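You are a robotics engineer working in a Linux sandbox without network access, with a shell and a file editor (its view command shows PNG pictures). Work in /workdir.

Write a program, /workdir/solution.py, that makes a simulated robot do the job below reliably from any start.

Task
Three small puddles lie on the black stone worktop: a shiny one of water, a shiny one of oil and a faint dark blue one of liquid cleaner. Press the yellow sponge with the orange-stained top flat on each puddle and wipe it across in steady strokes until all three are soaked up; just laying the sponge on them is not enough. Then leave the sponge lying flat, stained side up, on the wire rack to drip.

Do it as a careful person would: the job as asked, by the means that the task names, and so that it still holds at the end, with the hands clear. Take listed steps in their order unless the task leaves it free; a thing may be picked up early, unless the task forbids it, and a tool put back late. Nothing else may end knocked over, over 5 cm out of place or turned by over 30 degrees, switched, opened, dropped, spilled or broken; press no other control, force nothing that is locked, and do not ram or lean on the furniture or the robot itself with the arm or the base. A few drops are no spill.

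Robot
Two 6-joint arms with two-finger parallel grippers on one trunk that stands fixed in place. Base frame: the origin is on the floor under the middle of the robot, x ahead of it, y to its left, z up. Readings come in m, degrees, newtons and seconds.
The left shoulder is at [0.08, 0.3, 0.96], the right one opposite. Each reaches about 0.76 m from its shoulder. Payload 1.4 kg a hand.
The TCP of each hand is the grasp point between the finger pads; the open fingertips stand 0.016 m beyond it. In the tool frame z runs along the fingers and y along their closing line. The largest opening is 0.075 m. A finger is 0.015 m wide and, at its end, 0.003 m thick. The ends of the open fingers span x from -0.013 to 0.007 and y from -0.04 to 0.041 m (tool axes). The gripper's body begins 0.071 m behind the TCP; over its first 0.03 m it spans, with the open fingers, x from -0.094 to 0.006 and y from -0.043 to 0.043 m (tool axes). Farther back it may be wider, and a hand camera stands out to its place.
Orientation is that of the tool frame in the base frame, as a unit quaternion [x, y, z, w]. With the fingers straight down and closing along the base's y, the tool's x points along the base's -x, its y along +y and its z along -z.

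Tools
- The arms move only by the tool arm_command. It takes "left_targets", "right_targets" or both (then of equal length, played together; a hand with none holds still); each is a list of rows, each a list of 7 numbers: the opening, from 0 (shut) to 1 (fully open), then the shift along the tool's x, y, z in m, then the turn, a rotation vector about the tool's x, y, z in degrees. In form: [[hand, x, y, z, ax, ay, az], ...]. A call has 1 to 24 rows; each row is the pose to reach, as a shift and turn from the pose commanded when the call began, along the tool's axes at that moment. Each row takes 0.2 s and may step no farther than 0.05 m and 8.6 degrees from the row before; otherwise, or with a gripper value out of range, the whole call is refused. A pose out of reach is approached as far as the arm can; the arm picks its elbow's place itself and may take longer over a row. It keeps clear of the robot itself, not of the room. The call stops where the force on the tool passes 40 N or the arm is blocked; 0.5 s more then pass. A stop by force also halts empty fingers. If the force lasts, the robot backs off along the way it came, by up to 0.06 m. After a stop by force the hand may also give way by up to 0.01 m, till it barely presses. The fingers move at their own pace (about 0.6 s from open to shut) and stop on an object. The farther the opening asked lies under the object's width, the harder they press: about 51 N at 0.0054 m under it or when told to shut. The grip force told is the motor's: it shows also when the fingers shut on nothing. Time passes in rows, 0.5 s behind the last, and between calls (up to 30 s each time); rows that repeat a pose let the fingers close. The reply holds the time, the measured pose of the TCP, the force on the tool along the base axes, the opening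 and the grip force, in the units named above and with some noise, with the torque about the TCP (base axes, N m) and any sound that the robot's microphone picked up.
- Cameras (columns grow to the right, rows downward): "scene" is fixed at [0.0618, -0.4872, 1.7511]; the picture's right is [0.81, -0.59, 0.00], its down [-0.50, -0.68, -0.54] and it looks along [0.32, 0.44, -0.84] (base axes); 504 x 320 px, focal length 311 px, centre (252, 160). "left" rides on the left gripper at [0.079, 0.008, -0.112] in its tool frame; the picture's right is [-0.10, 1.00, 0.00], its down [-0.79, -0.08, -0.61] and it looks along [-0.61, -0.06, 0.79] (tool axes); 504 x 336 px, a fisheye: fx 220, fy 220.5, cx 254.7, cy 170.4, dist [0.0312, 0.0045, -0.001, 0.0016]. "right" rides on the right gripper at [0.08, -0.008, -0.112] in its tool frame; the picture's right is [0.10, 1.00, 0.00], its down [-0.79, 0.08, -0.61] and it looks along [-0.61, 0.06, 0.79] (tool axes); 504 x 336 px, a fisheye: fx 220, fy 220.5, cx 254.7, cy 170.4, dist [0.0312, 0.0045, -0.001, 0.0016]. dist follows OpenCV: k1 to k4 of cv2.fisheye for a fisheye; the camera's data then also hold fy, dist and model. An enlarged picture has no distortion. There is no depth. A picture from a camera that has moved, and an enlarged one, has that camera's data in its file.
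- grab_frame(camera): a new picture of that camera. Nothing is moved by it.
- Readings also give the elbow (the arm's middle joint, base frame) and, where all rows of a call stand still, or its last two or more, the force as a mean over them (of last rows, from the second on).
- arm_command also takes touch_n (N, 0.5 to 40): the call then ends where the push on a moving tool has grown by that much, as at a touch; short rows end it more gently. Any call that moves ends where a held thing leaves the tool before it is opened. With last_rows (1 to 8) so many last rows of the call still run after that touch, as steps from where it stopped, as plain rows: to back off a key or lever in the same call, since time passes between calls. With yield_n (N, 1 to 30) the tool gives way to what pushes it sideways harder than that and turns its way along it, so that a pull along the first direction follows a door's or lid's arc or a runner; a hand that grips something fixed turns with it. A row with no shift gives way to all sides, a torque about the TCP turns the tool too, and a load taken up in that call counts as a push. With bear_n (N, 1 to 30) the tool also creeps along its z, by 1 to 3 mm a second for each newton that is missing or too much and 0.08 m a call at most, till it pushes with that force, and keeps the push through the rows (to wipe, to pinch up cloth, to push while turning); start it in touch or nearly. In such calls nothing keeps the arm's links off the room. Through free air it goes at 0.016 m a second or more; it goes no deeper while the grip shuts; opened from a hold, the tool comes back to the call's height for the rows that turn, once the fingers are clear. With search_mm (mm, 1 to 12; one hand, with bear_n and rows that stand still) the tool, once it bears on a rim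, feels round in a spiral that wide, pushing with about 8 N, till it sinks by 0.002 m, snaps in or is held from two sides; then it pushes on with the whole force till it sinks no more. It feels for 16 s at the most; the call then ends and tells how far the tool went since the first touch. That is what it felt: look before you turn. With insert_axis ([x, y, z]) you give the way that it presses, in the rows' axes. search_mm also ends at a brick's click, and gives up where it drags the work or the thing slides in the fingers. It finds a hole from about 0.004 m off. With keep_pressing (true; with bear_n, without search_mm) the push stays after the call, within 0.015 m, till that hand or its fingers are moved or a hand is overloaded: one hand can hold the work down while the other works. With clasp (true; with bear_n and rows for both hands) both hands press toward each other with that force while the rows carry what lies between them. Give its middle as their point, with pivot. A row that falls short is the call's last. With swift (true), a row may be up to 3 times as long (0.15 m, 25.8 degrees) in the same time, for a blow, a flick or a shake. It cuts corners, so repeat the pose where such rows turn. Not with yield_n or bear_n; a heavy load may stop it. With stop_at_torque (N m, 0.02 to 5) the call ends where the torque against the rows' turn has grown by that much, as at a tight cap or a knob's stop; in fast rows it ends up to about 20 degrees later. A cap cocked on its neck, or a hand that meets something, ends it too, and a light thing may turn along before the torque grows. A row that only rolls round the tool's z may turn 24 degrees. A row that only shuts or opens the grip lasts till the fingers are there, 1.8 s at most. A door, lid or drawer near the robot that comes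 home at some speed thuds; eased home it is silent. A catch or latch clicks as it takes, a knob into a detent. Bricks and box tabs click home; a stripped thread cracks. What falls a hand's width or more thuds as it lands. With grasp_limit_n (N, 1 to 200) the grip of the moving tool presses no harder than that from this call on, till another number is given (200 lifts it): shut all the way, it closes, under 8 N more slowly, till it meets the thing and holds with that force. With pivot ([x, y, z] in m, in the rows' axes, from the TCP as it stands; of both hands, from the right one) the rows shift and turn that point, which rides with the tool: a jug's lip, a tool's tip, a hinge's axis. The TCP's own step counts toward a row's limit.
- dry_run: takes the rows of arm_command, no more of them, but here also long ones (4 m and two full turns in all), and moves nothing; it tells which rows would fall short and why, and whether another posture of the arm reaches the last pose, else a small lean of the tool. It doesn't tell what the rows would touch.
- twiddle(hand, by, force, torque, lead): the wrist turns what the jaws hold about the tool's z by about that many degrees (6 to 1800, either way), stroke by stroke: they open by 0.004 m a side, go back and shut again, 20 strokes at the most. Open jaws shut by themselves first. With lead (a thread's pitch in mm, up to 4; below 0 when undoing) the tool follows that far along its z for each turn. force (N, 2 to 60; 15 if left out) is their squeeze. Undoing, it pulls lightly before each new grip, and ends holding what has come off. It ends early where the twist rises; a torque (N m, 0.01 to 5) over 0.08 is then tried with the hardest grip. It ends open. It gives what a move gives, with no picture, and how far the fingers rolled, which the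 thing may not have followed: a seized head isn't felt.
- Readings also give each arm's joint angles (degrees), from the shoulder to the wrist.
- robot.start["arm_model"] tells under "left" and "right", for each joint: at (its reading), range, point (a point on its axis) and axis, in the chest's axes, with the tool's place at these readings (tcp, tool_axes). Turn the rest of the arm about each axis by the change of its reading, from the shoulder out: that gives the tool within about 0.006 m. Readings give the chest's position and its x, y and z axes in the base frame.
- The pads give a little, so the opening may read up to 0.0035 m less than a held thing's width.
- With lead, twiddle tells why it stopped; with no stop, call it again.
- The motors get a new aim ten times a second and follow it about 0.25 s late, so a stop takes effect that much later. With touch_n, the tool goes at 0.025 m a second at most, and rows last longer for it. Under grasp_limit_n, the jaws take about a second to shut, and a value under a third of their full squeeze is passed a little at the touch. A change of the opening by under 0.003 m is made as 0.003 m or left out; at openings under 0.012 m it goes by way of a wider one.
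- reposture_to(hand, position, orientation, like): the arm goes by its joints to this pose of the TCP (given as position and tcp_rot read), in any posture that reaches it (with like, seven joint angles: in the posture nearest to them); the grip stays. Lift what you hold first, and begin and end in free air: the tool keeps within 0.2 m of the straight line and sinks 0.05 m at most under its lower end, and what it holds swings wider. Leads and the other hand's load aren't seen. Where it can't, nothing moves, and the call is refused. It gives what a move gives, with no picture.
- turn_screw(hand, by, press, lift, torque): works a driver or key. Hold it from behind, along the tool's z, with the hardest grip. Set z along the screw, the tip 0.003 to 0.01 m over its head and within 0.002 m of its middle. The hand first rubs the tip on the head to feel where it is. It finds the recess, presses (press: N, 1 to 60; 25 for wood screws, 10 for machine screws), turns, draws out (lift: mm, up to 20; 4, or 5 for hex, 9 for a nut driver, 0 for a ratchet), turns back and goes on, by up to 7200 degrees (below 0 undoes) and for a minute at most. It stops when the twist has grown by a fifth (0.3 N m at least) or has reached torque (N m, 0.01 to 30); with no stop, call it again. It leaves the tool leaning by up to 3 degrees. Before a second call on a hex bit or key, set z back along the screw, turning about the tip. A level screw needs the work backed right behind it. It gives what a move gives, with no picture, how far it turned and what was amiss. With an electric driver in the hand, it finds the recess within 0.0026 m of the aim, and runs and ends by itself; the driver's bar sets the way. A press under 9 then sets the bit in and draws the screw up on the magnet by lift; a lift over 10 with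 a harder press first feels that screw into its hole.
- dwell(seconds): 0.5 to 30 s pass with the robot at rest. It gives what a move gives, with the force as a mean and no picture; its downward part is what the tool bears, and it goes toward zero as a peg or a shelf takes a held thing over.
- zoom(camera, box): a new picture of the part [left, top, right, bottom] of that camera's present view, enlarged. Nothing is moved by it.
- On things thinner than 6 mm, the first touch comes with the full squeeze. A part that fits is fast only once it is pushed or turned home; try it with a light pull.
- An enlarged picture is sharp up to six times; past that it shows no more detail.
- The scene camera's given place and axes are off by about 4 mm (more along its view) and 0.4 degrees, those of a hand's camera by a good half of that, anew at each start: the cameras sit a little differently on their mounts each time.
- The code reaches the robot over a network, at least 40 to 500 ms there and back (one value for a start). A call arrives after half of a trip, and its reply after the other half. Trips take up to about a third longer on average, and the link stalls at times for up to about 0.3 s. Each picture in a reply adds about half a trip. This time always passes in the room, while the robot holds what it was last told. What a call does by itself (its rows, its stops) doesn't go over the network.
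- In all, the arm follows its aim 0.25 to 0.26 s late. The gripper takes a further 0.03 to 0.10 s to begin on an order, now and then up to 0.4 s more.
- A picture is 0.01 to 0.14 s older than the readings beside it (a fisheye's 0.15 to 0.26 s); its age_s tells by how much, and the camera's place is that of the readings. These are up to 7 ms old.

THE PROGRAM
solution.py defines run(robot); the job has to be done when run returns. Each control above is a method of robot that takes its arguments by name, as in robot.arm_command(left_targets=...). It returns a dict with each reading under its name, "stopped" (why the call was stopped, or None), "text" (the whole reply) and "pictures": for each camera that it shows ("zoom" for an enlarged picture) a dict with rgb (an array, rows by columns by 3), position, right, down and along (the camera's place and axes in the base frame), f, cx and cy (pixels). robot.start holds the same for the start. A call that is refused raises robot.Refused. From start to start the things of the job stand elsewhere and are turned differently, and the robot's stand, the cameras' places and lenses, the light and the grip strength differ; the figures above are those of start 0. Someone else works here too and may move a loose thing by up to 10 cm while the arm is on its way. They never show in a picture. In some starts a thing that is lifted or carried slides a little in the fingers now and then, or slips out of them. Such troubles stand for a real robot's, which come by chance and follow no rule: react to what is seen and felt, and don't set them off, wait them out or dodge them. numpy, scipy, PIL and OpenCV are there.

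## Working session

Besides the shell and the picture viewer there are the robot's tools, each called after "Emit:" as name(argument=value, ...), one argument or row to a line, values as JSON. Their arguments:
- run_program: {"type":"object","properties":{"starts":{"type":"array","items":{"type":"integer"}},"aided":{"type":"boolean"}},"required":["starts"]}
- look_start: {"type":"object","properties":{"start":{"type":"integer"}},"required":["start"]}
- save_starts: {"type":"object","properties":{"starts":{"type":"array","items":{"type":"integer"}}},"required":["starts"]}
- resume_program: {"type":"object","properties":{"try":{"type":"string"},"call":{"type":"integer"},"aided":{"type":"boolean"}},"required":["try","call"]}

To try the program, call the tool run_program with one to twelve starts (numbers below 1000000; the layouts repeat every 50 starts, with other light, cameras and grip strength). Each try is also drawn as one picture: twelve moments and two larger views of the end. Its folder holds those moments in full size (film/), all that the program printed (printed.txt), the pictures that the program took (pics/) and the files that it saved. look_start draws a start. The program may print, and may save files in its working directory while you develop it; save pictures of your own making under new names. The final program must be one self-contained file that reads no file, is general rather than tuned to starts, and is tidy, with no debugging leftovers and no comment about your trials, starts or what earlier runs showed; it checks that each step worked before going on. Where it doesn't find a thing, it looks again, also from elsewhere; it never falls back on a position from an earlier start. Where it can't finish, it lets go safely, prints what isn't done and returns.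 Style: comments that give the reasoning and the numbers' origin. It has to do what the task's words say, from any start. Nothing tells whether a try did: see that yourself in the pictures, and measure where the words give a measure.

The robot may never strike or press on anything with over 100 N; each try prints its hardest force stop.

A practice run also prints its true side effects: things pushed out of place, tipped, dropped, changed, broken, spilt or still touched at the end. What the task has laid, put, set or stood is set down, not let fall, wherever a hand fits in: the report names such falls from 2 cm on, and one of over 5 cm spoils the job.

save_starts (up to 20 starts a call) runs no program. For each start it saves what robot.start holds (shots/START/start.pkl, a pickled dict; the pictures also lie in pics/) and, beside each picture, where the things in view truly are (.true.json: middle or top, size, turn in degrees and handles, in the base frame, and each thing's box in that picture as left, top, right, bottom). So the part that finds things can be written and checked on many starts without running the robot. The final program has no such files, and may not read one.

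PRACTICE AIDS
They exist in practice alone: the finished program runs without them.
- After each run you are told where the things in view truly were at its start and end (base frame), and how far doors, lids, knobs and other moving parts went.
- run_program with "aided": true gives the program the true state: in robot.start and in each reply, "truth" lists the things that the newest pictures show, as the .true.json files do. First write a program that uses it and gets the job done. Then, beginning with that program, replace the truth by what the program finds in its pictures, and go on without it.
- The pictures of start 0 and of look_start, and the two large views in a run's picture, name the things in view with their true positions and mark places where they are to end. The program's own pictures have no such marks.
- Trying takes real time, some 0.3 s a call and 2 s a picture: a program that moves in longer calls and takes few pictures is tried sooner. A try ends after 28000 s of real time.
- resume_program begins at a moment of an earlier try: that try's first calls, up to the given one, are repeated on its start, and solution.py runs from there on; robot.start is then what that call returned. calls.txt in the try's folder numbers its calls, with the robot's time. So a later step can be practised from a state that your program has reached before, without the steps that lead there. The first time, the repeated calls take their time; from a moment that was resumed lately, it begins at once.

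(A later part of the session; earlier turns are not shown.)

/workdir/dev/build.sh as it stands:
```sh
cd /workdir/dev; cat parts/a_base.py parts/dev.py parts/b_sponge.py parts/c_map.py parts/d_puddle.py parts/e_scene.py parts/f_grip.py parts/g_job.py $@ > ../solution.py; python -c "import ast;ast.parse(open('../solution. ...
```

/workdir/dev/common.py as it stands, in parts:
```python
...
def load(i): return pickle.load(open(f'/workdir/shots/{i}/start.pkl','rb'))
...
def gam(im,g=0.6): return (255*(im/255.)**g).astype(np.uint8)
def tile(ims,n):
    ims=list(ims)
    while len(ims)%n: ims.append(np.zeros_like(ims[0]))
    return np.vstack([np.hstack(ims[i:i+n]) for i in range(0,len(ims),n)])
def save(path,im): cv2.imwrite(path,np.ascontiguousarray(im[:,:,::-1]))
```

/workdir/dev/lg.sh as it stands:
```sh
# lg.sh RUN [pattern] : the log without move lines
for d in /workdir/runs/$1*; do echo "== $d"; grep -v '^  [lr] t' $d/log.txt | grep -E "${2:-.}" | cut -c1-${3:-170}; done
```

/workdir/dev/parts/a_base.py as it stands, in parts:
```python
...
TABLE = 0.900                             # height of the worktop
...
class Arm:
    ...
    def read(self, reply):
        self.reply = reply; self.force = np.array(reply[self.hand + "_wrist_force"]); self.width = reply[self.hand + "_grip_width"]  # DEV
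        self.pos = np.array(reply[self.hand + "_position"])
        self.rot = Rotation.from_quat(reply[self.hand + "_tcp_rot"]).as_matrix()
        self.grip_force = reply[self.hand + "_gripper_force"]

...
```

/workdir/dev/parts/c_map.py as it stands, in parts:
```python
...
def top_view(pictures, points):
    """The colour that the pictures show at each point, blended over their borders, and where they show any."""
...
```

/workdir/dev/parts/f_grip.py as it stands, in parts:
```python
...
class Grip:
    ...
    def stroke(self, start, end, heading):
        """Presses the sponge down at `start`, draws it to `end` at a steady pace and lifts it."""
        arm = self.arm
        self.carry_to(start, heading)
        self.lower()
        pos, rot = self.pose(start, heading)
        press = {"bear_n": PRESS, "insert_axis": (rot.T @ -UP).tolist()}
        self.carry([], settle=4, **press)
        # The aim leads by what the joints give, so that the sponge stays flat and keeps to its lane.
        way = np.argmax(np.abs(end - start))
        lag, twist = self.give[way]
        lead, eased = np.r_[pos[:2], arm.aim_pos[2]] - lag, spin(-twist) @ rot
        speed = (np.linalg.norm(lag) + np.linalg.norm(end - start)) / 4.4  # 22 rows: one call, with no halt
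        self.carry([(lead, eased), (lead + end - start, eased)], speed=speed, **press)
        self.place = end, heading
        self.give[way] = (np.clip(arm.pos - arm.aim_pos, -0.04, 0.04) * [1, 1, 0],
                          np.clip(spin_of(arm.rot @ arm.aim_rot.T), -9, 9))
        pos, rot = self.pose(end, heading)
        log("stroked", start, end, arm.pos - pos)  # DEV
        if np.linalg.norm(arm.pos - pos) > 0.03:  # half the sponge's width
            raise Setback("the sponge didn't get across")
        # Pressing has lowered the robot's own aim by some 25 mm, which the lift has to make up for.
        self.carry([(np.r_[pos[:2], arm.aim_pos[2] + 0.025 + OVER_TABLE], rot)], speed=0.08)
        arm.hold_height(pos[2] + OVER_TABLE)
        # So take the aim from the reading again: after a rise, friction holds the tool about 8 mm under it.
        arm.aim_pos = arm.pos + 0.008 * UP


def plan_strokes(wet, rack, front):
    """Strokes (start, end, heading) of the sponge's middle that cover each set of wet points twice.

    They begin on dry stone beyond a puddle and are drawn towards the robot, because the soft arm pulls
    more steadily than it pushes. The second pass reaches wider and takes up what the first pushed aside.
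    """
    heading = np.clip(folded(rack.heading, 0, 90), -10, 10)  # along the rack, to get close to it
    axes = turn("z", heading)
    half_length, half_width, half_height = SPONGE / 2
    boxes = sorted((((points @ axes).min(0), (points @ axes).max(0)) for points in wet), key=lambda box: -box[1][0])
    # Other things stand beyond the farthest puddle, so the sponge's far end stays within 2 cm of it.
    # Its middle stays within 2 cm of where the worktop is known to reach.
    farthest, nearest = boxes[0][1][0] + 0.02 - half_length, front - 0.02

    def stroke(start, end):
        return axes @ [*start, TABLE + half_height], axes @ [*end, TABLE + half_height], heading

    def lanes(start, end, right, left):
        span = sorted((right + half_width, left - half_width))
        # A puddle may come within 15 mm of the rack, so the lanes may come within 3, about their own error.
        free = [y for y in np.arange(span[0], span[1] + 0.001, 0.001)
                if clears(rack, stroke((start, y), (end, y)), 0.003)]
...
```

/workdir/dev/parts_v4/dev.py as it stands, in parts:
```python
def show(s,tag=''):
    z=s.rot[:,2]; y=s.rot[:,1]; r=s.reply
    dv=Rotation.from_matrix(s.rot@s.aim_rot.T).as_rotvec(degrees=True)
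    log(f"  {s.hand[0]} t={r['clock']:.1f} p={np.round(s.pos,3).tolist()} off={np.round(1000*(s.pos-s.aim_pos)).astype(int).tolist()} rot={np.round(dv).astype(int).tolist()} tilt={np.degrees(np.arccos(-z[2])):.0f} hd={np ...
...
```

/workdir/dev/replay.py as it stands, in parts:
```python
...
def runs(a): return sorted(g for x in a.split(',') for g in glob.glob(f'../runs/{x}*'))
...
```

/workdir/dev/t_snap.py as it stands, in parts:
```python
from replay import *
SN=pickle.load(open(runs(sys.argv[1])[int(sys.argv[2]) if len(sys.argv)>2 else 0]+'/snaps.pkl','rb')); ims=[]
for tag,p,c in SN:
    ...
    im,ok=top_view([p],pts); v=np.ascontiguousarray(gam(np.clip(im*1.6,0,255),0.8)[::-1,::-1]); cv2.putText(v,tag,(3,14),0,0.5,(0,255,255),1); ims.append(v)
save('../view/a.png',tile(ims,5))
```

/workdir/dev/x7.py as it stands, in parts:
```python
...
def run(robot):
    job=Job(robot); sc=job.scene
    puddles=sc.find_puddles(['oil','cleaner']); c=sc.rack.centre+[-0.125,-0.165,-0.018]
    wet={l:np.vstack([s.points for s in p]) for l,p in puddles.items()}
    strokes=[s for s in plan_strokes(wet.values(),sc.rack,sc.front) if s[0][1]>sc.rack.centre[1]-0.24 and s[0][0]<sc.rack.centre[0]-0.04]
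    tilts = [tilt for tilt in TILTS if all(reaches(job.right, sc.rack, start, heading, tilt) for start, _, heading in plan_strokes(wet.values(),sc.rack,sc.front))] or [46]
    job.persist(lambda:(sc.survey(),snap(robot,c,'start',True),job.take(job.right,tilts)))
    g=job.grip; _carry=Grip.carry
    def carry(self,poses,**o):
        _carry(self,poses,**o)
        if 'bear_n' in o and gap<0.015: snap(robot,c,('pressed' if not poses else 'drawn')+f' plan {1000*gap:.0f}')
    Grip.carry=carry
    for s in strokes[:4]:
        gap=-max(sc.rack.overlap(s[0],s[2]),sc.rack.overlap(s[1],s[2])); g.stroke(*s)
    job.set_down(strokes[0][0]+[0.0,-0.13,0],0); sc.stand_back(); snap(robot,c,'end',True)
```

```bash
cd /workdir/dev; cat parts/g_job.py
```

```text
# ---------------------------------------------------------------- taking the sponge

FINGERTIP = np.array([-0.003, 0.0, 0.016])  # in the tool's axes, from the robot's description
ENTRY = 0.015  # the fingers go round the sponge this much too high, as the arm's height jumps when it stretches


def reaches(arm, rack, centre, heading, tilt, short=0):
    """Whether the arm can hold the sponge over this place with 10 mm to spare for corrections."""
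    pos, rot = grip_pose(centre, rack.resting(centre, heading)[1], tilt, short)
    return arm.linkage.spare(pos + arm.drift + OVER_TABLE * UP, rot) > 0.01


def camera_clears(rack, point, heading, tilt):
    """The hand's camera hangs 15 cm behind the fingertips, and past a tilt of 42 too low to pass over the rack."""
    return tilt <= 42 or rack.inset(point - 0.15 * unit(heading)) < -0.02


def can_grasp(arm, rack, centre, heading, tilt, short=0):
    """Whether the arm reaches the sponge, coming from 9 cm behind it, with fingers and camera clear of the rack."""
    fingers = box_corners(centre - short * unit(heading), [0.015, 0.042, 0], heading)
    # A finger that comes down on the rim leaves the grip too high, which does for towing but not for wiping.
    free = rack.inset(fingers).max() < (0 if short else -0.008) and all(
        camera_clears(rack, centre - back * unit(heading), heading, tilt) for back in (0, 0.09))
    raised = rack.inset(centre) > 0 or rack.props(centre, heading)
    return (free or raised) and reaches(arm, rack, centre, heading, tilt, short)


def grasp_tilt(arm, rack, centre, heading, tilts, short=0):
    """The first of the tilts at which the arm can take the sponge, or None."""
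    heading = folded(heading, arm.bearing(centre))
    return next((tilt for tilt in tilts if can_grasp(arm, rack, centre, heading, tilt, short)), None)


def handy_places(arm, scene, centre, heading, tilt):
    """Places on the worktop, and turns of the sponge, at which the arm can take it; the least change first.

    They lie no farther from the robot than the sponge does, where other things stand, and still
    do if the sponge ends up 15 mm too far out, 5 mm aside or turned by 6 degrees.
    """
    changes = itertools.product(np.arange(-0.24, 0.01, 0.02), np.arange(-0.24, 0.25, 0.02), range(-60, 61, 15))
    for dx, dy, twist in sorted(changes, key=lambda change: np.hypot(*change[:2]) + 0.0007 * abs(change[2])):
        place = np.array([centre[0] + dx, centre[1] + dy, TABLE + SPONGE[2] / 2])
        if (scene.rack.overlap(place, heading + twist) < -0.015
                and sponge_corners(place, heading + twist)[:, 0].min() > scene.front
                and all(grasp_tilt(arm, scene.rack, place + [0.015, aside, 0], heading + twist + turned, [tilt])
                        for aside in (-0.005, 0.005) for turned in (-6, 6))):
            yield place, twist


def sight(arm, rack, centre, heading):
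    """The sponge's centre and axes as a hand hovering behind it sees them, if it is still at this place."""
    look = Look(arm.robot, arm.hand)
    if arm.opening == 1:
        arm.camera_offset = finger_offset(look.whole, arm.pos, arm.rot)
    _, expected = rack.resting(centre, heading)
    # The enlarged picture is the sharper one, but is exposed for the dark stone, which can wash the sponge out.
    pictures = [look.whole, *look.close_up(centre, [0.08, 0.08, 0.035])]
    fits = [fit_sponge(picture, mask, centre, expected, [0.02, 0.02, 0.015, 4, 4, 8])
            for picture in pictures if (mask := sponge_mask(picture, centre)) is not None]
    seen, axes, share = max(fits, key=lambda fit: fit[2], default=(centre, expected, 0))
    seen = seen - arm.camera_offset * arm.rot[:, 1]
    drift = expected @ axes.T @ (seen - arm.pos) - (centre - arm.pos)  # with the tool's misread turn taken out
    log("hand fit", seen - centre, spin_of(expected.T @ axes), [round(f[2], 2) for f in fits], arm.camera_offset, drift)  # DEV
    if share < 0.7 or drift[2] < -0.015:  # going by such a fit could run the hand into the worktop
        raise Setback("the hand's camera doesn't make out the sponge")
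    # The two cameras mostly agree within 15 mm. If they don't, the sponge may have been moved;
    # it hasn't if a new look with both gives the same difference.
    known, arm.last_drift = (arm.drift, arm.last_drift), drift
    if np.hypot(*drift[:2]) > 0.015 and np.linalg.norm(drift - known, axis=1).min() > 0.008:
        raise Setback("the sponge isn't where it was seen")
    arm.drift = drift
    return seen, axes


def go_round(arm, rack, centre, heading, tilt, short=0):
    """Brings the open fingers round the sponge; returns its centre and axes as the hand sees them.

    They have 5 mm to spare on each side, less than the arm's error, and a finger that lands on an edge
    would tip the sponge. So they come in from its end, with a look and a correction at every step.
    """
    pos, rot = grip_pose(centre, rack.resting(centre, heading)[1], tilt)
    above = pos - 0.09 * unit(heading) + 0.06 * UP
    arm.opening = 1.0
    arm.swing_to(arm.bearing(above))
    arm.move(above, rot, settle=2)
    first, axes = sight(arm, rack, centre, heading)
    _, rot = grip_pose(first, axes, tilt)

    def miss(back=0, high=0):
        """The way, in the sponge's axes, to a place so far behind and above the grip."""
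        return GRIP + [-back, 0, high] - axes.T @ (arm.pos - seen)

    def step(shift):
        arm.move(arm.aim_pos + axes @ shift, rot, speed=0.05, settle=3)  # the picture is older than its pose
        now = see_end(arm, seen, axes)
        log("  end", axes.T @ (now - first), axes.T @ (arm.pos - now) - GRIP, STRENGTH[-3:])  # DEV
        if np.linalg.norm(now - first) > 0.022:  # a misread turn of 6 degrees makes 12 mm over the way in
            raise Setback("the sponge moved as the fingers went round it")
        return now

    seen = first
    for back in 0.092, 0.079, 0.066:  # at the last, the fingertips are 10 mm short of its end
        seen = step(miss(back, ENTRY))
    for _ in range(3):
        if abs(miss()[1]) > 0.003:
            seen = step(miss() * [0, 1, 0])
    for back in np.linspace(0.066, short, 4)[1:]:
        seen = step(miss(back, ENTRY))
        if miss(back)[0] > 0.012:  # friction holds the arm back by a third of that
            raise Setback("the fingers don't get round the sponge")
    for _ in range(6):
        if not -0.002 < miss()[2] < 0.004:
            seen = step(np.clip(miss(), -0.009, 0.009) * [0, 1, 1])
    log("entered")  # DEV
    return seen, axes


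def tow(arm, rack, centre, heading, tilt, short, goal, twist):
    """Holds the sponge lightly, so far short of its middle, and draws it to the goal while turning it."""
    log("tow", arm.hand, centre, heading, tilt, short, goal - centre, twist)  # DEV
    go_round(arm, rack, centre, heading, tilt, short)
    arm.set_opening(0.046)  # a harder squeeze on its end would push it out of the fingers
    log("towing", arm.width, arm.grip_force)  # DEV
    start, start_rot = grip_pose(centre, rack.resting(centre, heading)[1], tilt, short)
    end, end_rot = grip_pose(goal, turn("z", heading + twist), tilt, short)
    end = end + arm.pos - start
    arm.hold_height(arm.pos[2] + 0.012)  # so that the fingertips don't rub
    arm.move(np.r_[end[:2], arm.aim_pos[2]], end_rot @ start_rot.T @ arm.aim_rot, speed=0.06)
    arm.hold_height(end[2])
    arm.release()


def nudge_path(arm, rack, centre, goal, twist):
    """Poses that turn the sponge and slide it a little towards the goal with the fingertips on its top, or None.

    Pulled at its top, the sponge may tip instead of sliding, the more easily the nearer the tips are
    to its edge. So they go 2 cm at most, too little to topple it, and less if they fall short of its middle.
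    """
    bearing = arm.bearing(centre)
    shares = np.linspace(0, 1, 7)
    headings = bearing + twist * (shares - 0.5)
    for short, tilt in itertools.product((0, 0.01, 0.02), range(24, 55, 2)):
        pull = (goal - centre) * (0.02 - short) / max(0.02, np.linalg.norm(goal - centre))
        tips = centre + SPONGE[2] / 2 * UP - short * unit(bearing) + np.outer(shares, pull * [1, 1, 0])
        rots = [tool_rotation(heading, tilt) for heading in headings]
        poses = [(tip - rot @ FINGERTIP, rot) for tip, rot in zip(tips, rots)]
        if (all(arm.linkage.spare(pos + arm.drift, rot) > 0.008 for pos, rot in poses)
                and all(camera_clears(rack, tip, heading, tilt) for tip, heading in zip(tips, headings))):
            log("nudge", arm.hand, centre, twist, short, tilt, pull)  # DEV
            return poses
    return None


def nudge(arm, rack, centre, heading, poses):
    """Moves the sponge along a nudge_path, with the fingertips 3 cm apart so that they can turn it."""
    pos, rot = poses[0]
    arm.opening = 0.03 / OPENING
    arm.swing_to(arm.bearing(centre))
    arm.move(pos + 0.06 * UP - 0.07 * unit(heading_of(rot)), rot, settle=2)
    sight(arm, rack, centre, heading)
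    arm.move(pos + arm.drift + 0.025 * UP)
    arm.hold_height(pos[2] + arm.drift[2] - 0.01)  # a dent of 1 cm gives the tips their hold
    log("pressed", arm.pos - pos - arm.drift, truth_now(arm.robot))  # DEV
    offset = arm.aim_pos - pos
    arm.follow([(pos + offset, rot) for pos, rot in poses], speed=0.04, settle=1)
    log("nudged", arm.pos - poses[-1][0] - arm.drift, truth_now(arm.robot))  # DEV
    arm.move(arm.aim_pos + 0.09 * UP, speed=0.1)


def rack_place(arm, rack, tilt):
    """(Inset, centre, heading) of the place that the arm reaches farthest inside the rack; 5 cm is enough."""
    places = [(rack.centre + rack.axes @ [x, y, SPONGE[2] / 2], heading)
              for x in np.arange(-0.13, 0.131, 0.01) for y in np.arange(-0.08, 0.081, 0.01)
              for heading in (0, -20 * arm.outward, -40 * arm.outward)]
    options = [(round(min(rack.inset(sponge_corners(*place)).min(), 0.05), 3), *place) for place in places]
    options.sort(key=lambda option: (-option[0], np.linalg.norm(option[1] - arm.linkage.base)))
    return next((option for option in options if reaches(arm, rack, *option[1:], tilt)), (-np.inf, None, None))


# ---------------------------------------------------------------- the job

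ON_RACK = 0.012  # the sponge is on the rack if all of it lies this far inside; the cameras judge that to 1 cm


class Job:
    def __init__(self, robot):
        self.left, self.right = Arm(robot, "left"), Arm(robot, "right")
        self.scene = Scene(robot, {"left": self.left, "right": self.right})
        self.grip = None
        self.home = None  # where the sponge is put while the worktop is looked at: where it was first taken

    def persist(self, step, *arguments):
        """Does a step; after a setback it lets go and begins that step again."""
        for _ in range(8):
            try:
                return step(*arguments)
            except Setback as setback:
                reason = str(setback)
                log("SETBACK", reason, truth_now(self.scene.robot))  # DEV
                self.let_go()
        raise GiveUp(reason)

    def let_go(self):
        """Sets the sponge down where it is, if it is still held, and opens the hand."""
        grip, self.grip = self.grip, None
        if grip:
            with contextlib.suppress(Setback):
                if grip.arm.holds():
                    grip.lower()
            with contextlib.suppress(Setback):
                grip.arm.release()

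    def set_down(self, centre, heading):
        self.grip.carry_to(centre, heading)
        log("set down", centre, heading)  # DEV
        self.let_go()

    def bring_near(self, arm, tilt):
        """Tows the sponge to where the arm can take it; if no hand gets round it, nudges it till one does."""
        rack, (centre, heading) = self.scene.rack, self.scene.sponge
        helpers = sorted((self.left, self.right), key=lambda helper: np.linalg.norm(centre - helper.linkage.base))
        # At 28 mm short of the middle the fingers still hold 25 mm of the sponge. With no drag on the
        # soft wrist, the tool may tilt 4 degrees more than in wiping.
        for short, helper in itertools.product((0, 0.014, 0.028), helpers):
            helper_tilt = grasp_tilt(helper, rack, centre, heading, range(40, 51, 2), short)
            heading = folded(heading, helper.bearing(centre))
            for place, twist in handy_places(arm, self.scene, centre, heading, tilt) if helper_tilt else ():
                if can_grasp(helper, rack, place, heading + twist, helper_tilt, short):
                    return tow(helper, rack, centre, heading, helper_tilt, short, place, twist)
        for helper in helpers:
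            for place, twist in itertools.islice(handy_places(helper, self.scene, centre, heading, tilt), 3):
                poses = nudge_path(helper, rack, centre, place, twist)
                if poses:
                    return nudge(helper, rack, centre, heading, poses)
        raise GiveUp("the sponge lies out of reach")

    def take(self, arm, tilts):
        """Takes the sponge, as last surveyed, at the first of the tilts that will do, and returns that tilt."""
        for _ in range(8):
            rack, (centre, heading) = self.scene.rack, self.scene.sponge
            heading = folded(heading, arm.bearing(centre))
            tilt = grasp_tilt(arm, rack, centre, heading, tilts)
            log("take", arm.hand, tilts, tilt)  # DEV
            if tilt and not rack.props(centre, heading):  # a leaning sponge would sit askew, so it is laid flat first
                seen, axes = go_round(arm, rack, centre, heading, tilt)
                self.grip = Grip(arm, self.scene, centre, heading)
                self.grip.close(seen, axes)
                return tilt
            self.bring_near(arm, tilts[-1])
            self.scene.survey()
        raise GiveUp("the sponge can't be brought within reach")

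    def wipe_lane(self, stroke, tilts):
        if self.grip:
            self.scene.check_rack()
        else:
            self.scene.survey()
            self.take(self.right, tilts)
            self.home = self.home or self.grip.place
        if clears(self.scene.rack, stroke, 0):
            self.grip.stroke(*stroke)

    def move_sponge(self, centre, heading):
        if not self.grip:
            self.scene.survey()
            self.take(self.right, TILTS)
        self.set_down(centre, heading)

    def wipe_dry(self, puddles):
        """Wipes with the right hand, on whose side the puddles lie, till none of them shows any more."""
        wet = {liquid: np.vstack([spot.points for spot in pair]) for liquid, pair in puddles.items()}
        for _ in range(3):
            rack = self.scene.rack
            strokes = plan_strokes(wet.values(), rack, self.scene.front)
            tilts = [tilt for tilt in TILTS
                     if all(reaches(self.right, rack, start, heading, tilt) for start, _, heading in strokes)]
            for stroke in strokes:
                self.persist(self.wipe_lane, stroke, tilts or TILTS[-1:])
            if self.home:
                self.persist(self.move_sponge, *self.home)  # a hand that holds the sponge would hide the worktop
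            wet = self.persist(self.scene.still_wet, puddles)
            if not wet:
                return
        raise GiveUp(f"some {' and '.join(wet)} is left")

    def wipe_puddles(self):
        missing = list(LIQUIDS)
        while missing:
            puddles = self.persist(self.scene.find_puddles, missing)
            if not puddles:
                raise GiveUp(f"no {' or '.join(missing)} is to be seen")
            self.wipe_dry(puddles)
            missing = [liquid for liquid in missing if liquid not in puddles]
            if missing:  # the sponge itself may hide a puddle, so it is moved to where another one was
                spot, _ = next(iter(puddles.values()))
                self.home = spot.points.mean(0) + SPONGE[2] / 2 * UP, 0
                self.persist(self.move_sponge, *self.home)

    def lies_on_rack(self):
        """Stands back and looks; the survey finds only a sponge that lies stained side up."""
        self.scene.survey()
        log("inset", self.scene.rack.inset(sponge_corners(*self.scene.sponge)).min())  # DEV
        return self.scene.rack.inset(sponge_corners(*self.scene.sponge)).min() > ON_RACK

    def lay_on_rack(self):
        if self.lies_on_rack():
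            return
        insets = {arm: {tilt: rack_place(arm, self.scene.rack, tilt)[0] for tilt in TILTS}
                  for arm in (self.right, self.left)}
        # The right hand has just put the sponge down and can take it again as it lies, so it goes
        # first if it gets the sponge 28 mm inside, twice the error of setting it down.
        arm = max(insets, key=lambda arm: min(max(insets[arm].values()), 0.028))
        wanted = min(max(insets[arm].values()), 0.04)
        if wanted <= ON_RACK:
            raise GiveUp("the rack is out of reach")
        tilt = self.take(arm, [tilt for tilt in TILTS if insets[arm][tilt] >= wanted])
        inset, *place = rack_place(arm, self.scene.rack, tilt)
        if inset <= ON_RACK:
            raise Setback("the rack has been moved")
        self.set_down(*place)
        if not self.lies_on_rack():
            raise Setback("the sponge doesn't lie well on the rack")

    def leave_on_rack(self):
        self.persist(self.lay_on_rack)


def run(robot):
    job = Job(robot)
    for step, name in (job.wipe_puddles, "wiping up the puddles"), (job.leave_on_rack, "laying the sponge on the rack"):
        try:
            step()
        except (GiveUp, robot.Refused) as reason:
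            print(f"Not done: {name} ({reason}).")
            with contextlib.suppress(Setback, robot.Refused):
                job.let_go()
                job.scene.stand_back()
```

```bash
cd /workdir/dev; cat > t_snap2.py <<'E'
from replay import *
ims=[]
for r in runs(sys.argv[1]):
  SN=pickle.load(open(r+'/snaps.pkl','rb'))
  for tag,p,c in [SN[0],SN[-1]]:
    xs,ys=c[0]+np.arange(-0.06,0.06,0.0004),c[1]+np.arange(-0.06,0.06,0.0004)
    pts=np.stack([*np.meshgrid(xs,ys,indexing='ij'),np.full((len(xs),len(ys)),TABLE)],-1)[:300,:300]
    im,ok=top_view([p],pts); v=np.ascontiguousarray(gam(np.clip(im*1.6,0,255),0.8)[::-1,::-1]); cv2.putText(v,r[-3:]+tag,(3,14),0,0.5,(0,255,255),1); ims.append(v)
save('../view/a.png',tile(ims,4))
E
python t_snap2.py 036
```

```text
(no output)
```

View /workdir/view/a.png

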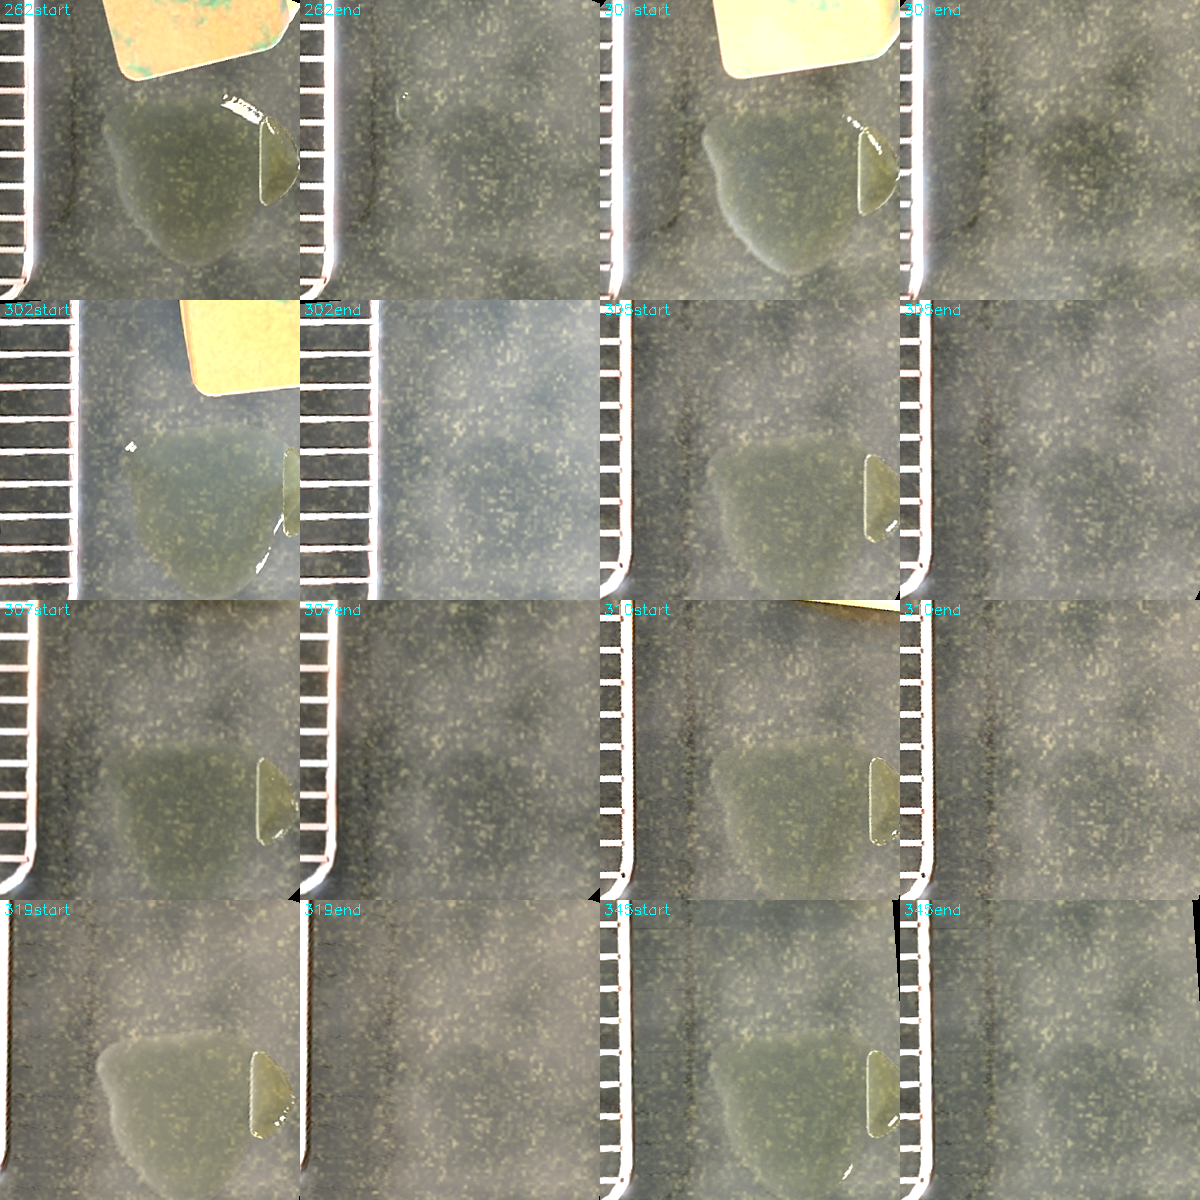

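```bash
cd /workdir/dev; sh lg.sh 036 'SNAP (pressed|drawn)|stroked|gripped|hand fit' 170 | head -120
```

```text
== /workdir/runs/036_start262
hand fit [-0.0084, 0.0145, 0.0319] [3.5925, -4.2093, -0.8281] [np.float64(0.99), np.float64(0.99)] -0.001 [-0.0113, 0.0125, 0.024]
hand fit [-0.009, 0.0148, 0.0317] [3.3774, -3.8908, -0.5902] [np.float64(1.0), np.float64(0.99)] -0.0012 [-0.0116, 0.0124, 0.0249]
gripped 0.0351 7.4 [-0.012, 0.0086, 0.0206]
SNAP pressed plan 10 [20.0, 18.0] [0.6, 0.16, 0.918] 0.0
SNAP drawn plan 10 [25.0, 23.0] [0.6, 0.16, 0.918] 0.0
stroked [0.5442, -0.0143, 0.917] [0.4311, -0.0129, 0.917] [-0.0056, -0.0012, -0.0045]
stroked [0.544, -0.0368, 0.917] [0.4309, -0.0354, 0.917] [0.0003, 0.0006, -0.0043]
stroked [0.5437, -0.0593, 0.917] [0.4306, -0.0579, 0.917] [0.0012, 0.0024, -0.0041]
SNAP pressed plan 4 [9.0, 7.0] [0.6, 0.16, 0.918] 0.0
SNAP drawn plan 4 [37.0, 21.0] [0.6, 0.16, 0.918] 0.0
stroked [0.5443, -0.0083, 0.917] [0.4062, -0.0066, 0.917] [-0.0028, -0.0027, -0.0046]
== /workdir/runs/036_start301
hand fit [-0.0087, -0.0093, -0.0118] [-0.6671, 4.1223, 1.5053] [np.float64(0.94), np.float64(0.99)] -0.0035 [-0.0031, -0.01, -0.0054]
gripped 0.0348 8.4 [-0.0015, -0.0114, -0.008]
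SNAP pressed plan 7 [6.0, 5.0] [0.6, 0.21, 0.918] 0.0
SNAP drawn plan 7 [18.0, 7.0] [0.6, 0.21, 0.918] 0.0
stroked [0.5476, 0.0432, 0.917] [0.4368, 0.0419, 0.917] [0.0011, 0.0033, -0.0013]
stroked [0.548, 0.0147, 0.917] [0.4371, 0.0134, 0.917] [0.0045, 0.003, -0.0018]
stroked [0.5483, -0.0138, 0.917] [0.4375, -0.0151, 0.917] [-0.0037, -0.0008, -0.0021]
SNAP pressed plan 3 [1.0, -0.0] [0.6, 0.21, 0.918] 0.0
SNAP drawn plan 3 [45.0, 5.0] [0.6, 0.21, 0.918] 0.0
stroked [0.5476, 0.0472, 0.917] [0.4118, 0.0456, 0.917] [-0.0004, 0.0004, -0.0006]
== /workdir/runs/036_start302
hand fit [0.0044, 0.0061, 0.0077] [1.5415, 0.1981, 2.9287] [np.float64(0.99), np.float64(1.0)] -0.0016 [0.0056, -0.0008, 0.0079]
gripped 0.0351 9.2 [0.0052, -0.0027, 0.004]
SNAP pressed plan 7 [2.0, 1.0] [0.6, 0.16, 0.918] 0.0
SNAP drawn plan 7 [23.0, 6.0] [0.6, 0.16, 0.918] 0.0
stroked [0.5348, 0.0034, 0.917] [0.4189, 0.0029, 0.917] [-0.0018, 0.0015, -0.0027]
stroked [0.535, -0.0266, 0.917] [0.419, -0.0271, 0.917] [0.0003, 0.0007, -0.0033]
stroked [0.5351, -0.0566, 0.917] [0.4191, -0.0571, 0.917] [0.003, 0.0024, -0.0038]
SNAP pressed plan 4 [-0.0, -0.0] [0.6, 0.16, 0.918] 0.0
SNAP drawn plan 4 [51.0, 4.0] [0.6, 0.16, 0.918] 0.0
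stroked [0.5348, 0.0064, 0.917] [0.3939, 0.0058, 0.917] [-0.0042, 0.0012, -0.0032]
== /workdir/runs/036_start305
hand fit [0.0102, 0.0056, 0.0077] [2.0392, -0.8531, 0.1932] [np.float64(0.99), np.float64(0.98)] 0.0 [0.008, 0.0029, 0.0047]
hand fit [0.0079, 0.0058, 0.0072] [1.6985, 0.1825, 0.5006] [np.float64(0.94), np.float64(0.98)] 0.0001 [0.0079, 0.003, 0.0073]
gripped 0.0355 9.9 [0.0098, -0.0016, 0.0011]
SNAP pressed plan 4 [10.0, 8.0] [0.65, 0.11, 0.918] 0.0
SNAP drawn plan 4 [21.0, 12.0] [0.65, 0.11, 0.918] 0.0
stroked [0.578, -0.054, 0.917] [0.472, -0.054, 0.917] [-0.0025, -0.0001, -0.0037]
stroked [0.578, -0.0805, 0.917] [0.472, -0.0805, 0.917] [0.006, 0.003, -0.0041]
stroked [0.578, -0.107, 0.917] [0.472, -0.107, 0.917] [0.0019, -0.0009, -0.0044]
SNAP pressed plan 2 [1.0, -0.0] [0.65, 0.11, 0.918] 0.0
SNAP drawn plan 2 [47.0, 10.0] [0.65, 0.11, 0.918] 0.0
stroked [0.578, -0.053, 0.917] [0.447, -0.053, 0.917] [-0.0045, 0.0017, -0.0046]
== /workdir/runs/036_start307
hand fit [-0.0092, 0.0108, 0.0111] [-3.6283, -0.9237, 5.1821] [np.float64(0.94), np.float64(0.98)] -0.0005 [-0.0095, 0.0068, 0.0105]
gripped 0.0347 7.5 [-0.0135, 0.0041, 0.0091]
SNAP pressed plan 2 [8.0, 8.0] [0.6, 0.11, 0.918] 0.0
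SNAP drawn plan 2 [21.0, 9.0] [0.6, 0.11, 0.918] 0.0
stroked [0.5375, -0.0596, 0.917] [0.4313, -0.0578, 0.917] [-0.0009, -0.0008, -0.0014]
stroked [0.5371, -0.0866, 0.917] [0.4309, -0.0848, 0.917] [0.0023, 0.0022, -0.0018]
stroked [0.5366, -0.1136, 0.917] [0.4304, -0.1118, 0.917] [0.0022, 0.0005, -0.0024]
SNAP pressed plan 2 [2.0, 1.0] [0.6, 0.11, 0.918] 0.0
SNAP drawn plan 2 [49.0, 6.0] [0.6, 0.11, 0.918] 0.0
stroked [0.5375, -0.0596, 0.917] [0.4063, -0.0574, 0.917] [-0.0044, 0.0024, -0.0012]
== /workdir/runs/036_start310
hand fit [-0.0004, -0.0153, -0.0069] [-1.3399, 3.4002, 2.0959] [np.float64(0.98), np.float64(0.98)] -0.0007 [0.0033, -0.0177, -0.0012]
hand fit [0.0012, -0.0152, -0.0074] [-2.0946, 3.5716, 1.9518] [np.float64(0.97), np.float64(0.98)] -0.0006 [0.0052, -0.0165, -0.0014]
gripped 0.0354 9.0 [0.0051, -0.0202, -0.0055]
SNAP pressed plan 6 [8.0, 6.0] [0.6, 0.16, 0.918] 0.0
SNAP drawn plan 6 [20.0, 7.0] [0.6, 0.16, 0.918] 0.0
stroked [0.5332, 0.0084, 0.917] [0.4271, 0.0091, 0.917] [-0.0015, 0.001, -0.0013]
stroked [0.5331, -0.0206, 0.917] [0.427, -0.0199, 0.917] [0.0042, 0.0027, -0.002]
stroked [0.5329, -0.0496, 0.917] [0.4268, -0.0489, 0.917] [0.0013, 0.0013, -0.0029]
SNAP pressed plan 3 [-0.0, -0.0] [0.6, 0.16, 0.918] 0.0
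SNAP drawn plan 3 [47.0, 5.0] [0.6, 0.16, 0.918] 0.0
stroked [0.5333, 0.0114, 0.917] [0.4022, 0.0122, 0.917] [-0.0032, 0.0001, -0.0017]
== /workdir/runs/036_start319
hand fit [0.0059, 0.0142, 0.003] [2.0612, 1.4725, -1.4409] [np.float64(0.98), np.float64(0.99)] 0.0001 [0.0071, 0.0142, 0.0049]
hand fit [0.0047, 0.0149, 0.0032] [2.5172, 1.3555, -0.7747] [np.float64(0.99), np.float64(0.98)] -0.0005 [0.0059, 0.0132, 0.0047]
hand fit [0.0059, 0.013, 0.0021] [1.993, 1.443, -1.3053] [np.float64(0.98), np.float64(0.99)] -0.0001 [0.0072, 0.0134, 0.0043]
gripped 0.0355 9.3 [0.0063, 0.0123, -0.0014]
SNAP pressed plan 11 [18.0, 17.0] [0.65, 0.16, 0.918] 0.0
SNAP drawn plan 11 [19.0, 18.0] [0.65, 0.16, 0.918] 0.0
stroked [0.577, -0.027, 0.917] [0.475, -0.027, 0.917] [-0.0004, -0.0008, -0.0009]
stroked [0.577, -0.049, 0.917] [0.475, -0.049, 0.917] [0.0055, 0.0046, -0.0027]
stroked [0.577, -0.071, 0.917] [0.475, -0.071, 0.917] [-0.0014, -0.0015, -0.0025]
SNAP pressed plan 4 [1.0, 1.0] [0.65, 0.16, 0.918] 0.0
SNAP drawn plan 4 [45.0, 9.0] [0.65, 0.16, 0.918] 0.0
stroked [0.577, -0.02, 0.917] [0.45, -0.02, 0.917] [-0.0033, 0.0012, -0.0014]
== /workdir/runs/036_start345
hand fit [0.004, -0.0038, -0.0045] [1.8559, 2.2922, -1.5656] [np.float64(0.92), np.float64(0.96)] -0.0017 [0.0071, -0.0037, -0.0002]
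hand fit [-0.0022, 0.0077, 0.0173] [5.1829, -0.8415, -0.7805] [np.float64(1.0), np.float64(0.99)] -0.0014 [-0.0024, 0.004, 0.015]
gripped 0.0344 7.4 [-0.0004, -0.0011, 0.0138]
SNAP pressed plan 9 [11.0, 11.0] [0.65, 0.21, 0.918] 0.0
SNAP drawn plan 9 [19.0, 17.0] [0.65, 0.21, 0.918] 0.0
stroked [0.5811, 0.0447, 0.917] [0.4781, 0.045, 0.917] [-0.0034, -0.0016, -0.0025]
stroked [0.581, 0.0202, 0.917] [0.478, 0.0205, 0.917] [0.0006, 0.0015, -0.0031]
stroked [0.581, -0.0043, 0.917] [0.4779, -0.004, 0.917] [-0.0003, 0.0025, -0.0033]
SNAP pressed plan 4 [2.0, 1.0] [0.65, 0.21, 0.918] 0.0
SNAP drawn plan 4 [41.0, 13.0] [0.65, 0.21, 0.918] 0.0
stroked [0.5811, 0.0497, 0.917] [0.4531, 0.0501, 0.917] [-0.002, -0.0005, -0.0036]
```

```bash
cd /workdir/dev; cp -r parts parts_v5; python - <<'E'
import re
p='parts/f_grip.py'; s=open(p).read()
s=s.replace('''        speed = (np.linalg.norm(lag) + np.linalg.norm(end - start)) / 4.4  # 22 rows: one call, with no halt
        self.carry([(lead, eased), (lead + end - start, eased)], speed=speed, **press)
''','''        # Drawn towards the robot, it slews at least 4 mm farther to the right than the readings show.
        draw = end - start + [0, 0.004 * (way == 0), 0]
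        speed = (np.linalg.norm(lag) + np.linalg.norm(draw)) / 4.4  # 22 rows: one call, with no halt
        self.carry([(lead, eased), (lead + draw, eased)], speed=speed, **press)
''')
s=s.replace('''def plan_strokes(wet, rack, front):
    """Strokes (start, end, heading) of the sponge's middle that cover each set of wet points twice.
''','''def plan_strokes(wet, bare, rack, front):
    """Strokes (start, end, heading) of the sponge's middle that cover each set of wet points twice.
''')
s=s.replace('''    # Other things stand beyond the farthest puddle, so the sponge's far end stays within 2 cm of it.
    # Its middle stays within 2 cm of where the worktop is known to reach.
    farthest, nearest = boxes[0][1][0] + 0.02 - half_length, front - 0.02
''','''    # Other things may stand beyond the points known to be `bare`, so the sponge's far end stays within
    # 2 cm of those. Its middle stays within 2 cm of the `front`, up to which the worktop is known to reach.
    farthest, nearest = (bare @ axes)[:, 0].max() + 0.02 - half_length, front - 0.02
''')
open(p,'w').write(s)
p='parts/g_job.py'; s=open(p).read()
s=s.replace('''        for _ in range(3):
            rack = self.scene.rack
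            strokes = plan_strokes(wet.values(), rack, self.scene.front)
''','''        bare = np.vstack(list(wet.values()))  # nothing stands where a puddle shows
        for _ in range(3):
            rack = self.scene.rack
            strokes = plan_strokes(wet.values(), bare, rack, self.scene.front)
''')
open(p,'w').write(s)
s=open('x7.py').read().replace("plan_strokes(wet.values(),sc.rack","plan_strokes(wet.values(),np.vstack(list(wet.values())),sc.rack")
open('x7.py','w').write(s)
E
diff -r parts parts_v5; sh build.sh x7.py
```

```text
diff -r parts/f_grip.py parts_v5/f_grip.py
119,122c119,120
<         # Drawn towards the robot, it slews at least 4 mm farther to the right than the readings show.
<         draw = end - start + [0, 0.004 * (way == 0), 0]
<         speed = (np.linalg.norm(lag) + np.linalg.norm(draw)) / 4.4  # 22 rows: one call, with no halt
<         self.carry([(lead, eased), (lead + draw, eased)], speed=speed, **press)
---
>         speed = (np.linalg.norm(lag) + np.linalg.norm(end - start)) / 4.4  # 22 rows: one call, with no halt
>         self.carry([(lead, eased), (lead + end - start, eased)], speed=speed, **press)
137c135
< def plan_strokes(wet, bare, rack, front):
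---
> def plan_strokes(wet, rack, front):
147,149c145,147
<     # Other things may stand beyond the points known to be `bare`, so the sponge's far end stays within
<     # 2 cm of those. Its middle stays within 2 cm of the `front`, up to which the worktop is known to reach.
<     farthest, nearest = (bare @ axes)[:, 0].max() + 0.02 - half_length, front - 0.02
---
>     # Other things stand beyond the farthest puddle, so the sponge's far end stays within 2 cm of it.
>     # Its middle stays within 2 cm of where the worktop is known to reach.
>     farthest, nearest = boxes[0][1][0] + 0.02 - half_length, front - 0.02
diff -r parts/g_job.py parts_v5/g_job.py
274d273
<         bare = np.vstack(list(wet.values()))  # nothing stands where a puddle shows
277c276
<             strokes = plan_strokes(wet.values(), bare, rack, self.scene.front)
---
>             strokes = plan_strokes(wet.values(), rack, self.scene.front)
```

Emit:
run_program(
  starts=[262,345,302,310,319,348,315,317],
  aided=true,
)

```text
start 262: the program ran to its end; ended at 125 s after 117 calls; force stops 0; side effects: none; picture: runs/037_start262/film.png
truly, at the start (base frame, m): sponge middle [0.568, -0.035, 0.917]; drying rack top [0.6, 0.16, 0.918], turned 0.0 degrees; drying rack middle [0.6, 0.16, 0.909], turned 0.0 degrees
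truly, at the end (base frame, m): sponge middle [0.545, -0.14, 0.917]; drying rack top [0.6, 0.16, 0.918], turned 0.0 degrees
truly, parts that move: top left island unit drawer slides from 0 (shut) to 475 (open) mm: 0 at the start, 0 to 0 on the way, 0 at the end; second left island unit drawer slides from 0 (shut) to 475 (open) mm: 0 at the start, 0 to 0 on the way, 0 at the end; third left island unit drawer slides from 0 (shut) to 475 (open) mm: 0 at the start, 0 to 0 on the way, 0 at the end

start 345: the program ran to its end; ended at 157 s after 137 calls; force stops 0; side effects: none; picture: runs/037_start345/film.png
truly, at the start (base frame, m): sponge middle [0.636, 0.029, 0.917]; drying rack top [0.65, 0.21, 0.918], turned 0.0 degrees; drying rack middle [0.65, 0.21, 0.909], turned 0.0 degrees; top left island unit drawer middle [0.617, 0.01, 0.769], slid to 0.0 (shut 0.0, open 0.475); middle island unit drawer middle [0.617, -0.6, 0.768], slid to 0.0 (shut 0.0, open 0.475)
truly, at the end (base frame, m): sponge middle [0.583, -0.083, 0.917]; drying rack top [0.65, 0.21, 0.918], turned 0.0 degrees
truly, parts that move: top left island unit drawer slides from 0 (shut) to 475 (open) mm: 0 at the start, 0 to 0 on the way, 0 at the end; middle island unit drawer slides from 0 (shut) to 475 (open) mm: 0 at the start, 0 to 0 on the way, 0 at the end; second left island unit drawer slides from 0 (shut) to 475 (open) mm: 0 at the start, 0 to 0 on the way, 0 at the end; third left island unit drawer slides from 0 (shut) to 475 (open) mm: 0 at the start, 0 to 0 on the way, 0 at the end

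start 302: the program ran to its end; ended at 108 s after 106 calls; force stops 0; side effects: none; picture: runs/037_start302/film.png
truly, at the start (base frame, m): sponge middle [0.569, -0.039, 0.917]; drying rack top [0.6, 0.16, 0.918], turned 0.0 degrees; drying rack middle [0.6, 0.16, 0.909], turned 0.0 degrees
truly, at the end (base frame, m): sponge middle [0.542, -0.129, 0.917]; drying rack top [0.6, 0.16, 0.918], turned 0.0 degrees
truly, parts that move: top left island unit drawer slides from 0 (shut) to 475 (open) mm: 0 at the start, 0 to 0 on the way, 0 at the end; second left island unit drawer slides from 0 (shut) to 475 (open) mm: 0 at the start, 0 to 0 on the way, 0 at the end; third left island unit drawer slides from 0 (shut) to 475 (open) mm: 0 at the start, 0 to 0 on the way, 0 at the end

start 310: the program ran to its end; ended at 133 s after 127 calls; force stops 0; side effects: none; picture: runs/037_start310/film.png
truly, at the start (base frame, m): sponge middle [0.581, -0.049, 0.917]; drying rack top [0.6, 0.16, 0.918], turned 0.0 degrees; drying rack middle [0.6, 0.16, 0.909], turned 0.0 degrees
truly, at the end (base frame, m): sponge middle [0.537, -0.136, 0.917]; drying rack top [0.6, 0.16, 0.918], turned 0.0 degrees
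truly, parts that move: top left island unit drawer slides from 0 (shut) to 475 (open) mm: 0 at the start, 0 to 0 on the way, 0 at the end; second left island unit drawer slides from 0 (shut) to 475 (open) mm: 0 at the start, 0 to 0 on the way, 0 at the end; third left island unit drawer slides from 0 (shut) to 475 (open) mm: 0 at the start, 0 to 0 on the way, 0 at the end

start 319: the program ran to its end; ended at 170 s after 151 calls; force stops 0; side effects: none; picture: runs/037_start319/film.png
truly, at the start (base frame, m): sponge middle [0.651, -0.032, 0.917]; drying rack top [0.65, 0.16, 0.918], turned 0.0 degrees; drying rack middle [0.65, 0.16, 0.909], turned 0.0 degrees; top left island unit drawer middle [0.617, -0.04, 0.769], slid to 0.0 (shut 0.0, open 0.475)
truly, at the end (base frame, m): sponge middle [0.585, -0.141, 0.917]; drying rack top [0.65, 0.16, 0.918], turned 0.0 degrees
truly, parts that move: top left island unit drawer slides from 0 (shut) to 475 (open) mm: 0 at the start, 0 to 0 on the way, 0 at the end; second left island unit drawer slides from 0 (shut) to 475 (open) mm: 0 at the start, 0 to 0 on the way, 0 at the end; third left island unit drawer slides from 0 (shut) to 475 (open) mm: 0 at the start, 0 to 0 on the way, 0 at the end

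start 348: the program ran to its end; ended at 185 s after 143 calls; force stops 0; side effects: none; picture: runs/037_start348/film.png
truly, at the start (base frame, m): sponge middle [0.614, 0.016, 0.917]; drying rack top [0.65, 0.21, 0.918], turned 0.0 degrees; drying rack middle [0.65, 0.21, 0.909], turned 0.0 degrees; top left island unit drawer middle [0.617, 0.01, 0.769], slid to 0.0 (shut 0.0, open 0.475); middle island unit drawer middle [0.617, -0.6, 0.768], slid to 0.0 (shut 0.0, open 0.475)
truly, at the end (base frame, m): sponge middle [0.593, -0.088, 0.917]; drying rack top [0.65, 0.21, 0.918], turned 0.0 degrees
truly, parts that move: top left island unit drawer slides from 0 (shut) to 475 (open) mm: 0 at the start, 0 to 0 on the way, 0 at the end; middle island unit drawer slides from 0 (shut) to 475 (open) mm: 0 at the start, 0 to 0 on the way, 0 at the end; second left island unit drawer slides from 0 (shut) to 475 (open) mm: 0 at the start, 0 to 0 on the way, 0 at the end; third left island unit drawer slides from 0 (shut) to 475 (open) mm: 0 at the start, 0 to 0 on the way, 0 at the end

start 315: the program ran to its end; ended at 155 s after 133 calls; force stops 0; side effects: none; picture: runs/037_start315/film.png
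truly, at the start (base frame, m): sponge middle [0.653, -0.078, 0.917]; drying rack top [0.65, 0.11, 0.918], turned 0.0 degrees; drying rack middle [0.65, 0.11, 0.909], turned 0.0 degrees; top left island unit drawer middle [0.617, -0.09, 0.769], slid to 0.0 (shut 0.0, open 0.475)
truly, at the end (base frame, m): sponge middle [0.587, -0.182, 0.917]; drying rack top [0.65, 0.11, 0.918], turned 0.0 degrees
truly, parts that move: top left island unit drawer slides from 0 (shut) to 475 (open) mm: 0 at the start, 0 to 0 on the way, 0 at the end; second left island unit drawer slides from 0 (shut) to 475 (open) mm: 0 at the start, 0 to 0 on the way, 0 at the end; third left island unit drawer slides from 0 (shut) to 475 (open) mm: 0 at the start, 0 to 0 on the way, 0 at the end

start 317: the program ran to its end; ended at 261 s after 185 calls; force stops 0; side effects: none; picture: runs/037_start317/film.png
truly, at the start (base frame, m): sponge middle [0.594, 0.06, 0.917]; drying rack top [0.59, 0.264, 0.918], turned 0.0 degrees; drying rack middle [0.59, 0.264, 0.909], turned 0.0 degrees; middle island unit drawer middle [0.567, -0.55, 0.768], slid to 0.0 (shut 0.0, open 0.475); top left island unit drawer middle [0.567, 0.06, 0.769], slid to 0.0 (shut 0.0, open 0.475)
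truly, at the end (base frame, m): sponge middle [0.53, -0.04, 0.917]; drying rack top [0.59, 0.264, 0.918], turned 0.0 degrees
truly, parts that move: middle island unit drawer slides from 0 (shut) to 475 (open) mm: 0 at the start, 0 to 0 on the way, 0 at the end; top left island unit drawer slides from 0 (shut) to 475 (open) mm: 0 at the start, 0 to 0 on the way, 0 at the end; second left island unit drawer slides from 0 (shut) to 475 (open) mm: 0 at the start, 0 to 0 on the way, 0 at the end; third left island unit drawer slides from 0 (shut) to 475 (open) mm: 0 at the start, 0 to 0 on the way, 0 at the end
```

```bash
cd /workdir/dev; sh lg.sh 037 'SNAP (pressed|drawn)|SETBACK' 170 | cut -c1-80; python t_snap2.py 037
```

```text
== /workdir/runs/037_start262
SETBACK the sponge isn't where it was seen ([0.568, -0.035, 0.917], 14.2, 0.932)
SNAP pressed plan 10 [20.0, 19.0] [0.6, 0.16, 0.918] 0.0
SNAP drawn plan 10 [22.0, 21.0] [0.6, 0.16, 0.918] 0.0
SNAP pressed plan 4 [10.0, 8.0] [0.6, 0.16, 0.918] 0.0
SNAP drawn plan 4 [37.0, 17.0] [0.6, 0.16, 0.918] 0.0
== /workdir/runs/037_start302
SNAP pressed plan 7 [2.0, 1.0] [0.6, 0.16, 0.918] 0.0
SNAP drawn plan 7 [24.0, 3.0] [0.6, 0.16, 0.918] 0.0
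SNAP pressed plan 4 [-0.0, -0.0] [0.6, 0.16, 0.918] 0.0
SNAP drawn plan 4 [51.0, 1.0] [0.6, 0.16, 0.918] 0.0
== /workdir/runs/037_start310
SETBACK the sponge isn't where it was seen ([0.581, -0.049, 0.917], -7.0, 0.932)
SNAP pressed plan 6 [10.0, 7.0] [0.6, 0.16, 0.918] 0.0
SNAP drawn plan 6 [22.0, 4.0] [0.6, 0.16, 0.918] 0.0
SNAP pressed plan 3 [-0.0, -0.0] [0.6, 0.16, 0.918] 0.0
SNAP drawn plan 3 [49.0, 1.0] [0.6, 0.16, 0.918] 0.0
== /workdir/runs/037_start315
SNAP pressed plan 3 [9.0, 8.0] [0.65, 0.11, 0.918] 0.0
SNAP drawn plan 3 [17.0, 5.0] [0.65, 0.11, 0.918] 0.0
SNAP pressed plan 3 [1.0, -0.0] [0.65, 0.11, 0.918] 0.0
SNAP drawn plan 3 [46.0, 3.0] [0.65, 0.11, 0.918] 0.0
== /workdir/runs/037_start317
SETBACK the sponge isn't where it was seen ([0.594, 0.06, 0.917], 92.6, 0.932)
SNAP pressed plan 5 [7.0, 7.0] [0.59, 0.264, 0.918] 0.0
SNAP drawn plan 5 [53.0, 5.0] [0.59, 0.264, 0.918] 0.0
== /workdir/runs/037_start319
SNAP pressed plan 11 [17.0, 16.0] [0.65, 0.16, 0.918] 0.0
SNAP drawn plan 11 [16.0, 15.0] [0.65, 0.16, 0.918] 0.0
SNAP pressed plan 4 [3.0, 2.0] [0.65, 0.16, 0.918] 0.0
SNAP drawn plan 4 [42.0, 6.0] [0.65, 0.16, 0.918] 0.0
== /workdir/runs/037_start345
SNAP pressed plan 9 [8.0, 7.0] [0.65, 0.21, 0.918] 0.0
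SNAP drawn plan 9 [20.0, 13.0] [0.65, 0.21, 0.918] 0.0
SNAP pressed plan 4 [8.0, 6.0] [0.65, 0.21, 0.918] 0.0
SNAP drawn plan 4 [40.0, 12.0] [0.65, 0.21, 0.918] 0.0
== /workdir/runs/037_start348
SNAP pressed plan 10 [19.0, 18.0] [0.65, 0.21, 0.918] 0.0
SNAP drawn plan 10 [20.0, 10.0] [0.65, 0.21, 0.918] 0.0
SNAP pressed plan 3 [6.0, 5.0] [0.65, 0.21, 0.918] 0.0
SNAP drawn plan 3 [52.0, 3.0] [0.65, 0.21, 0.918] 0.0
```

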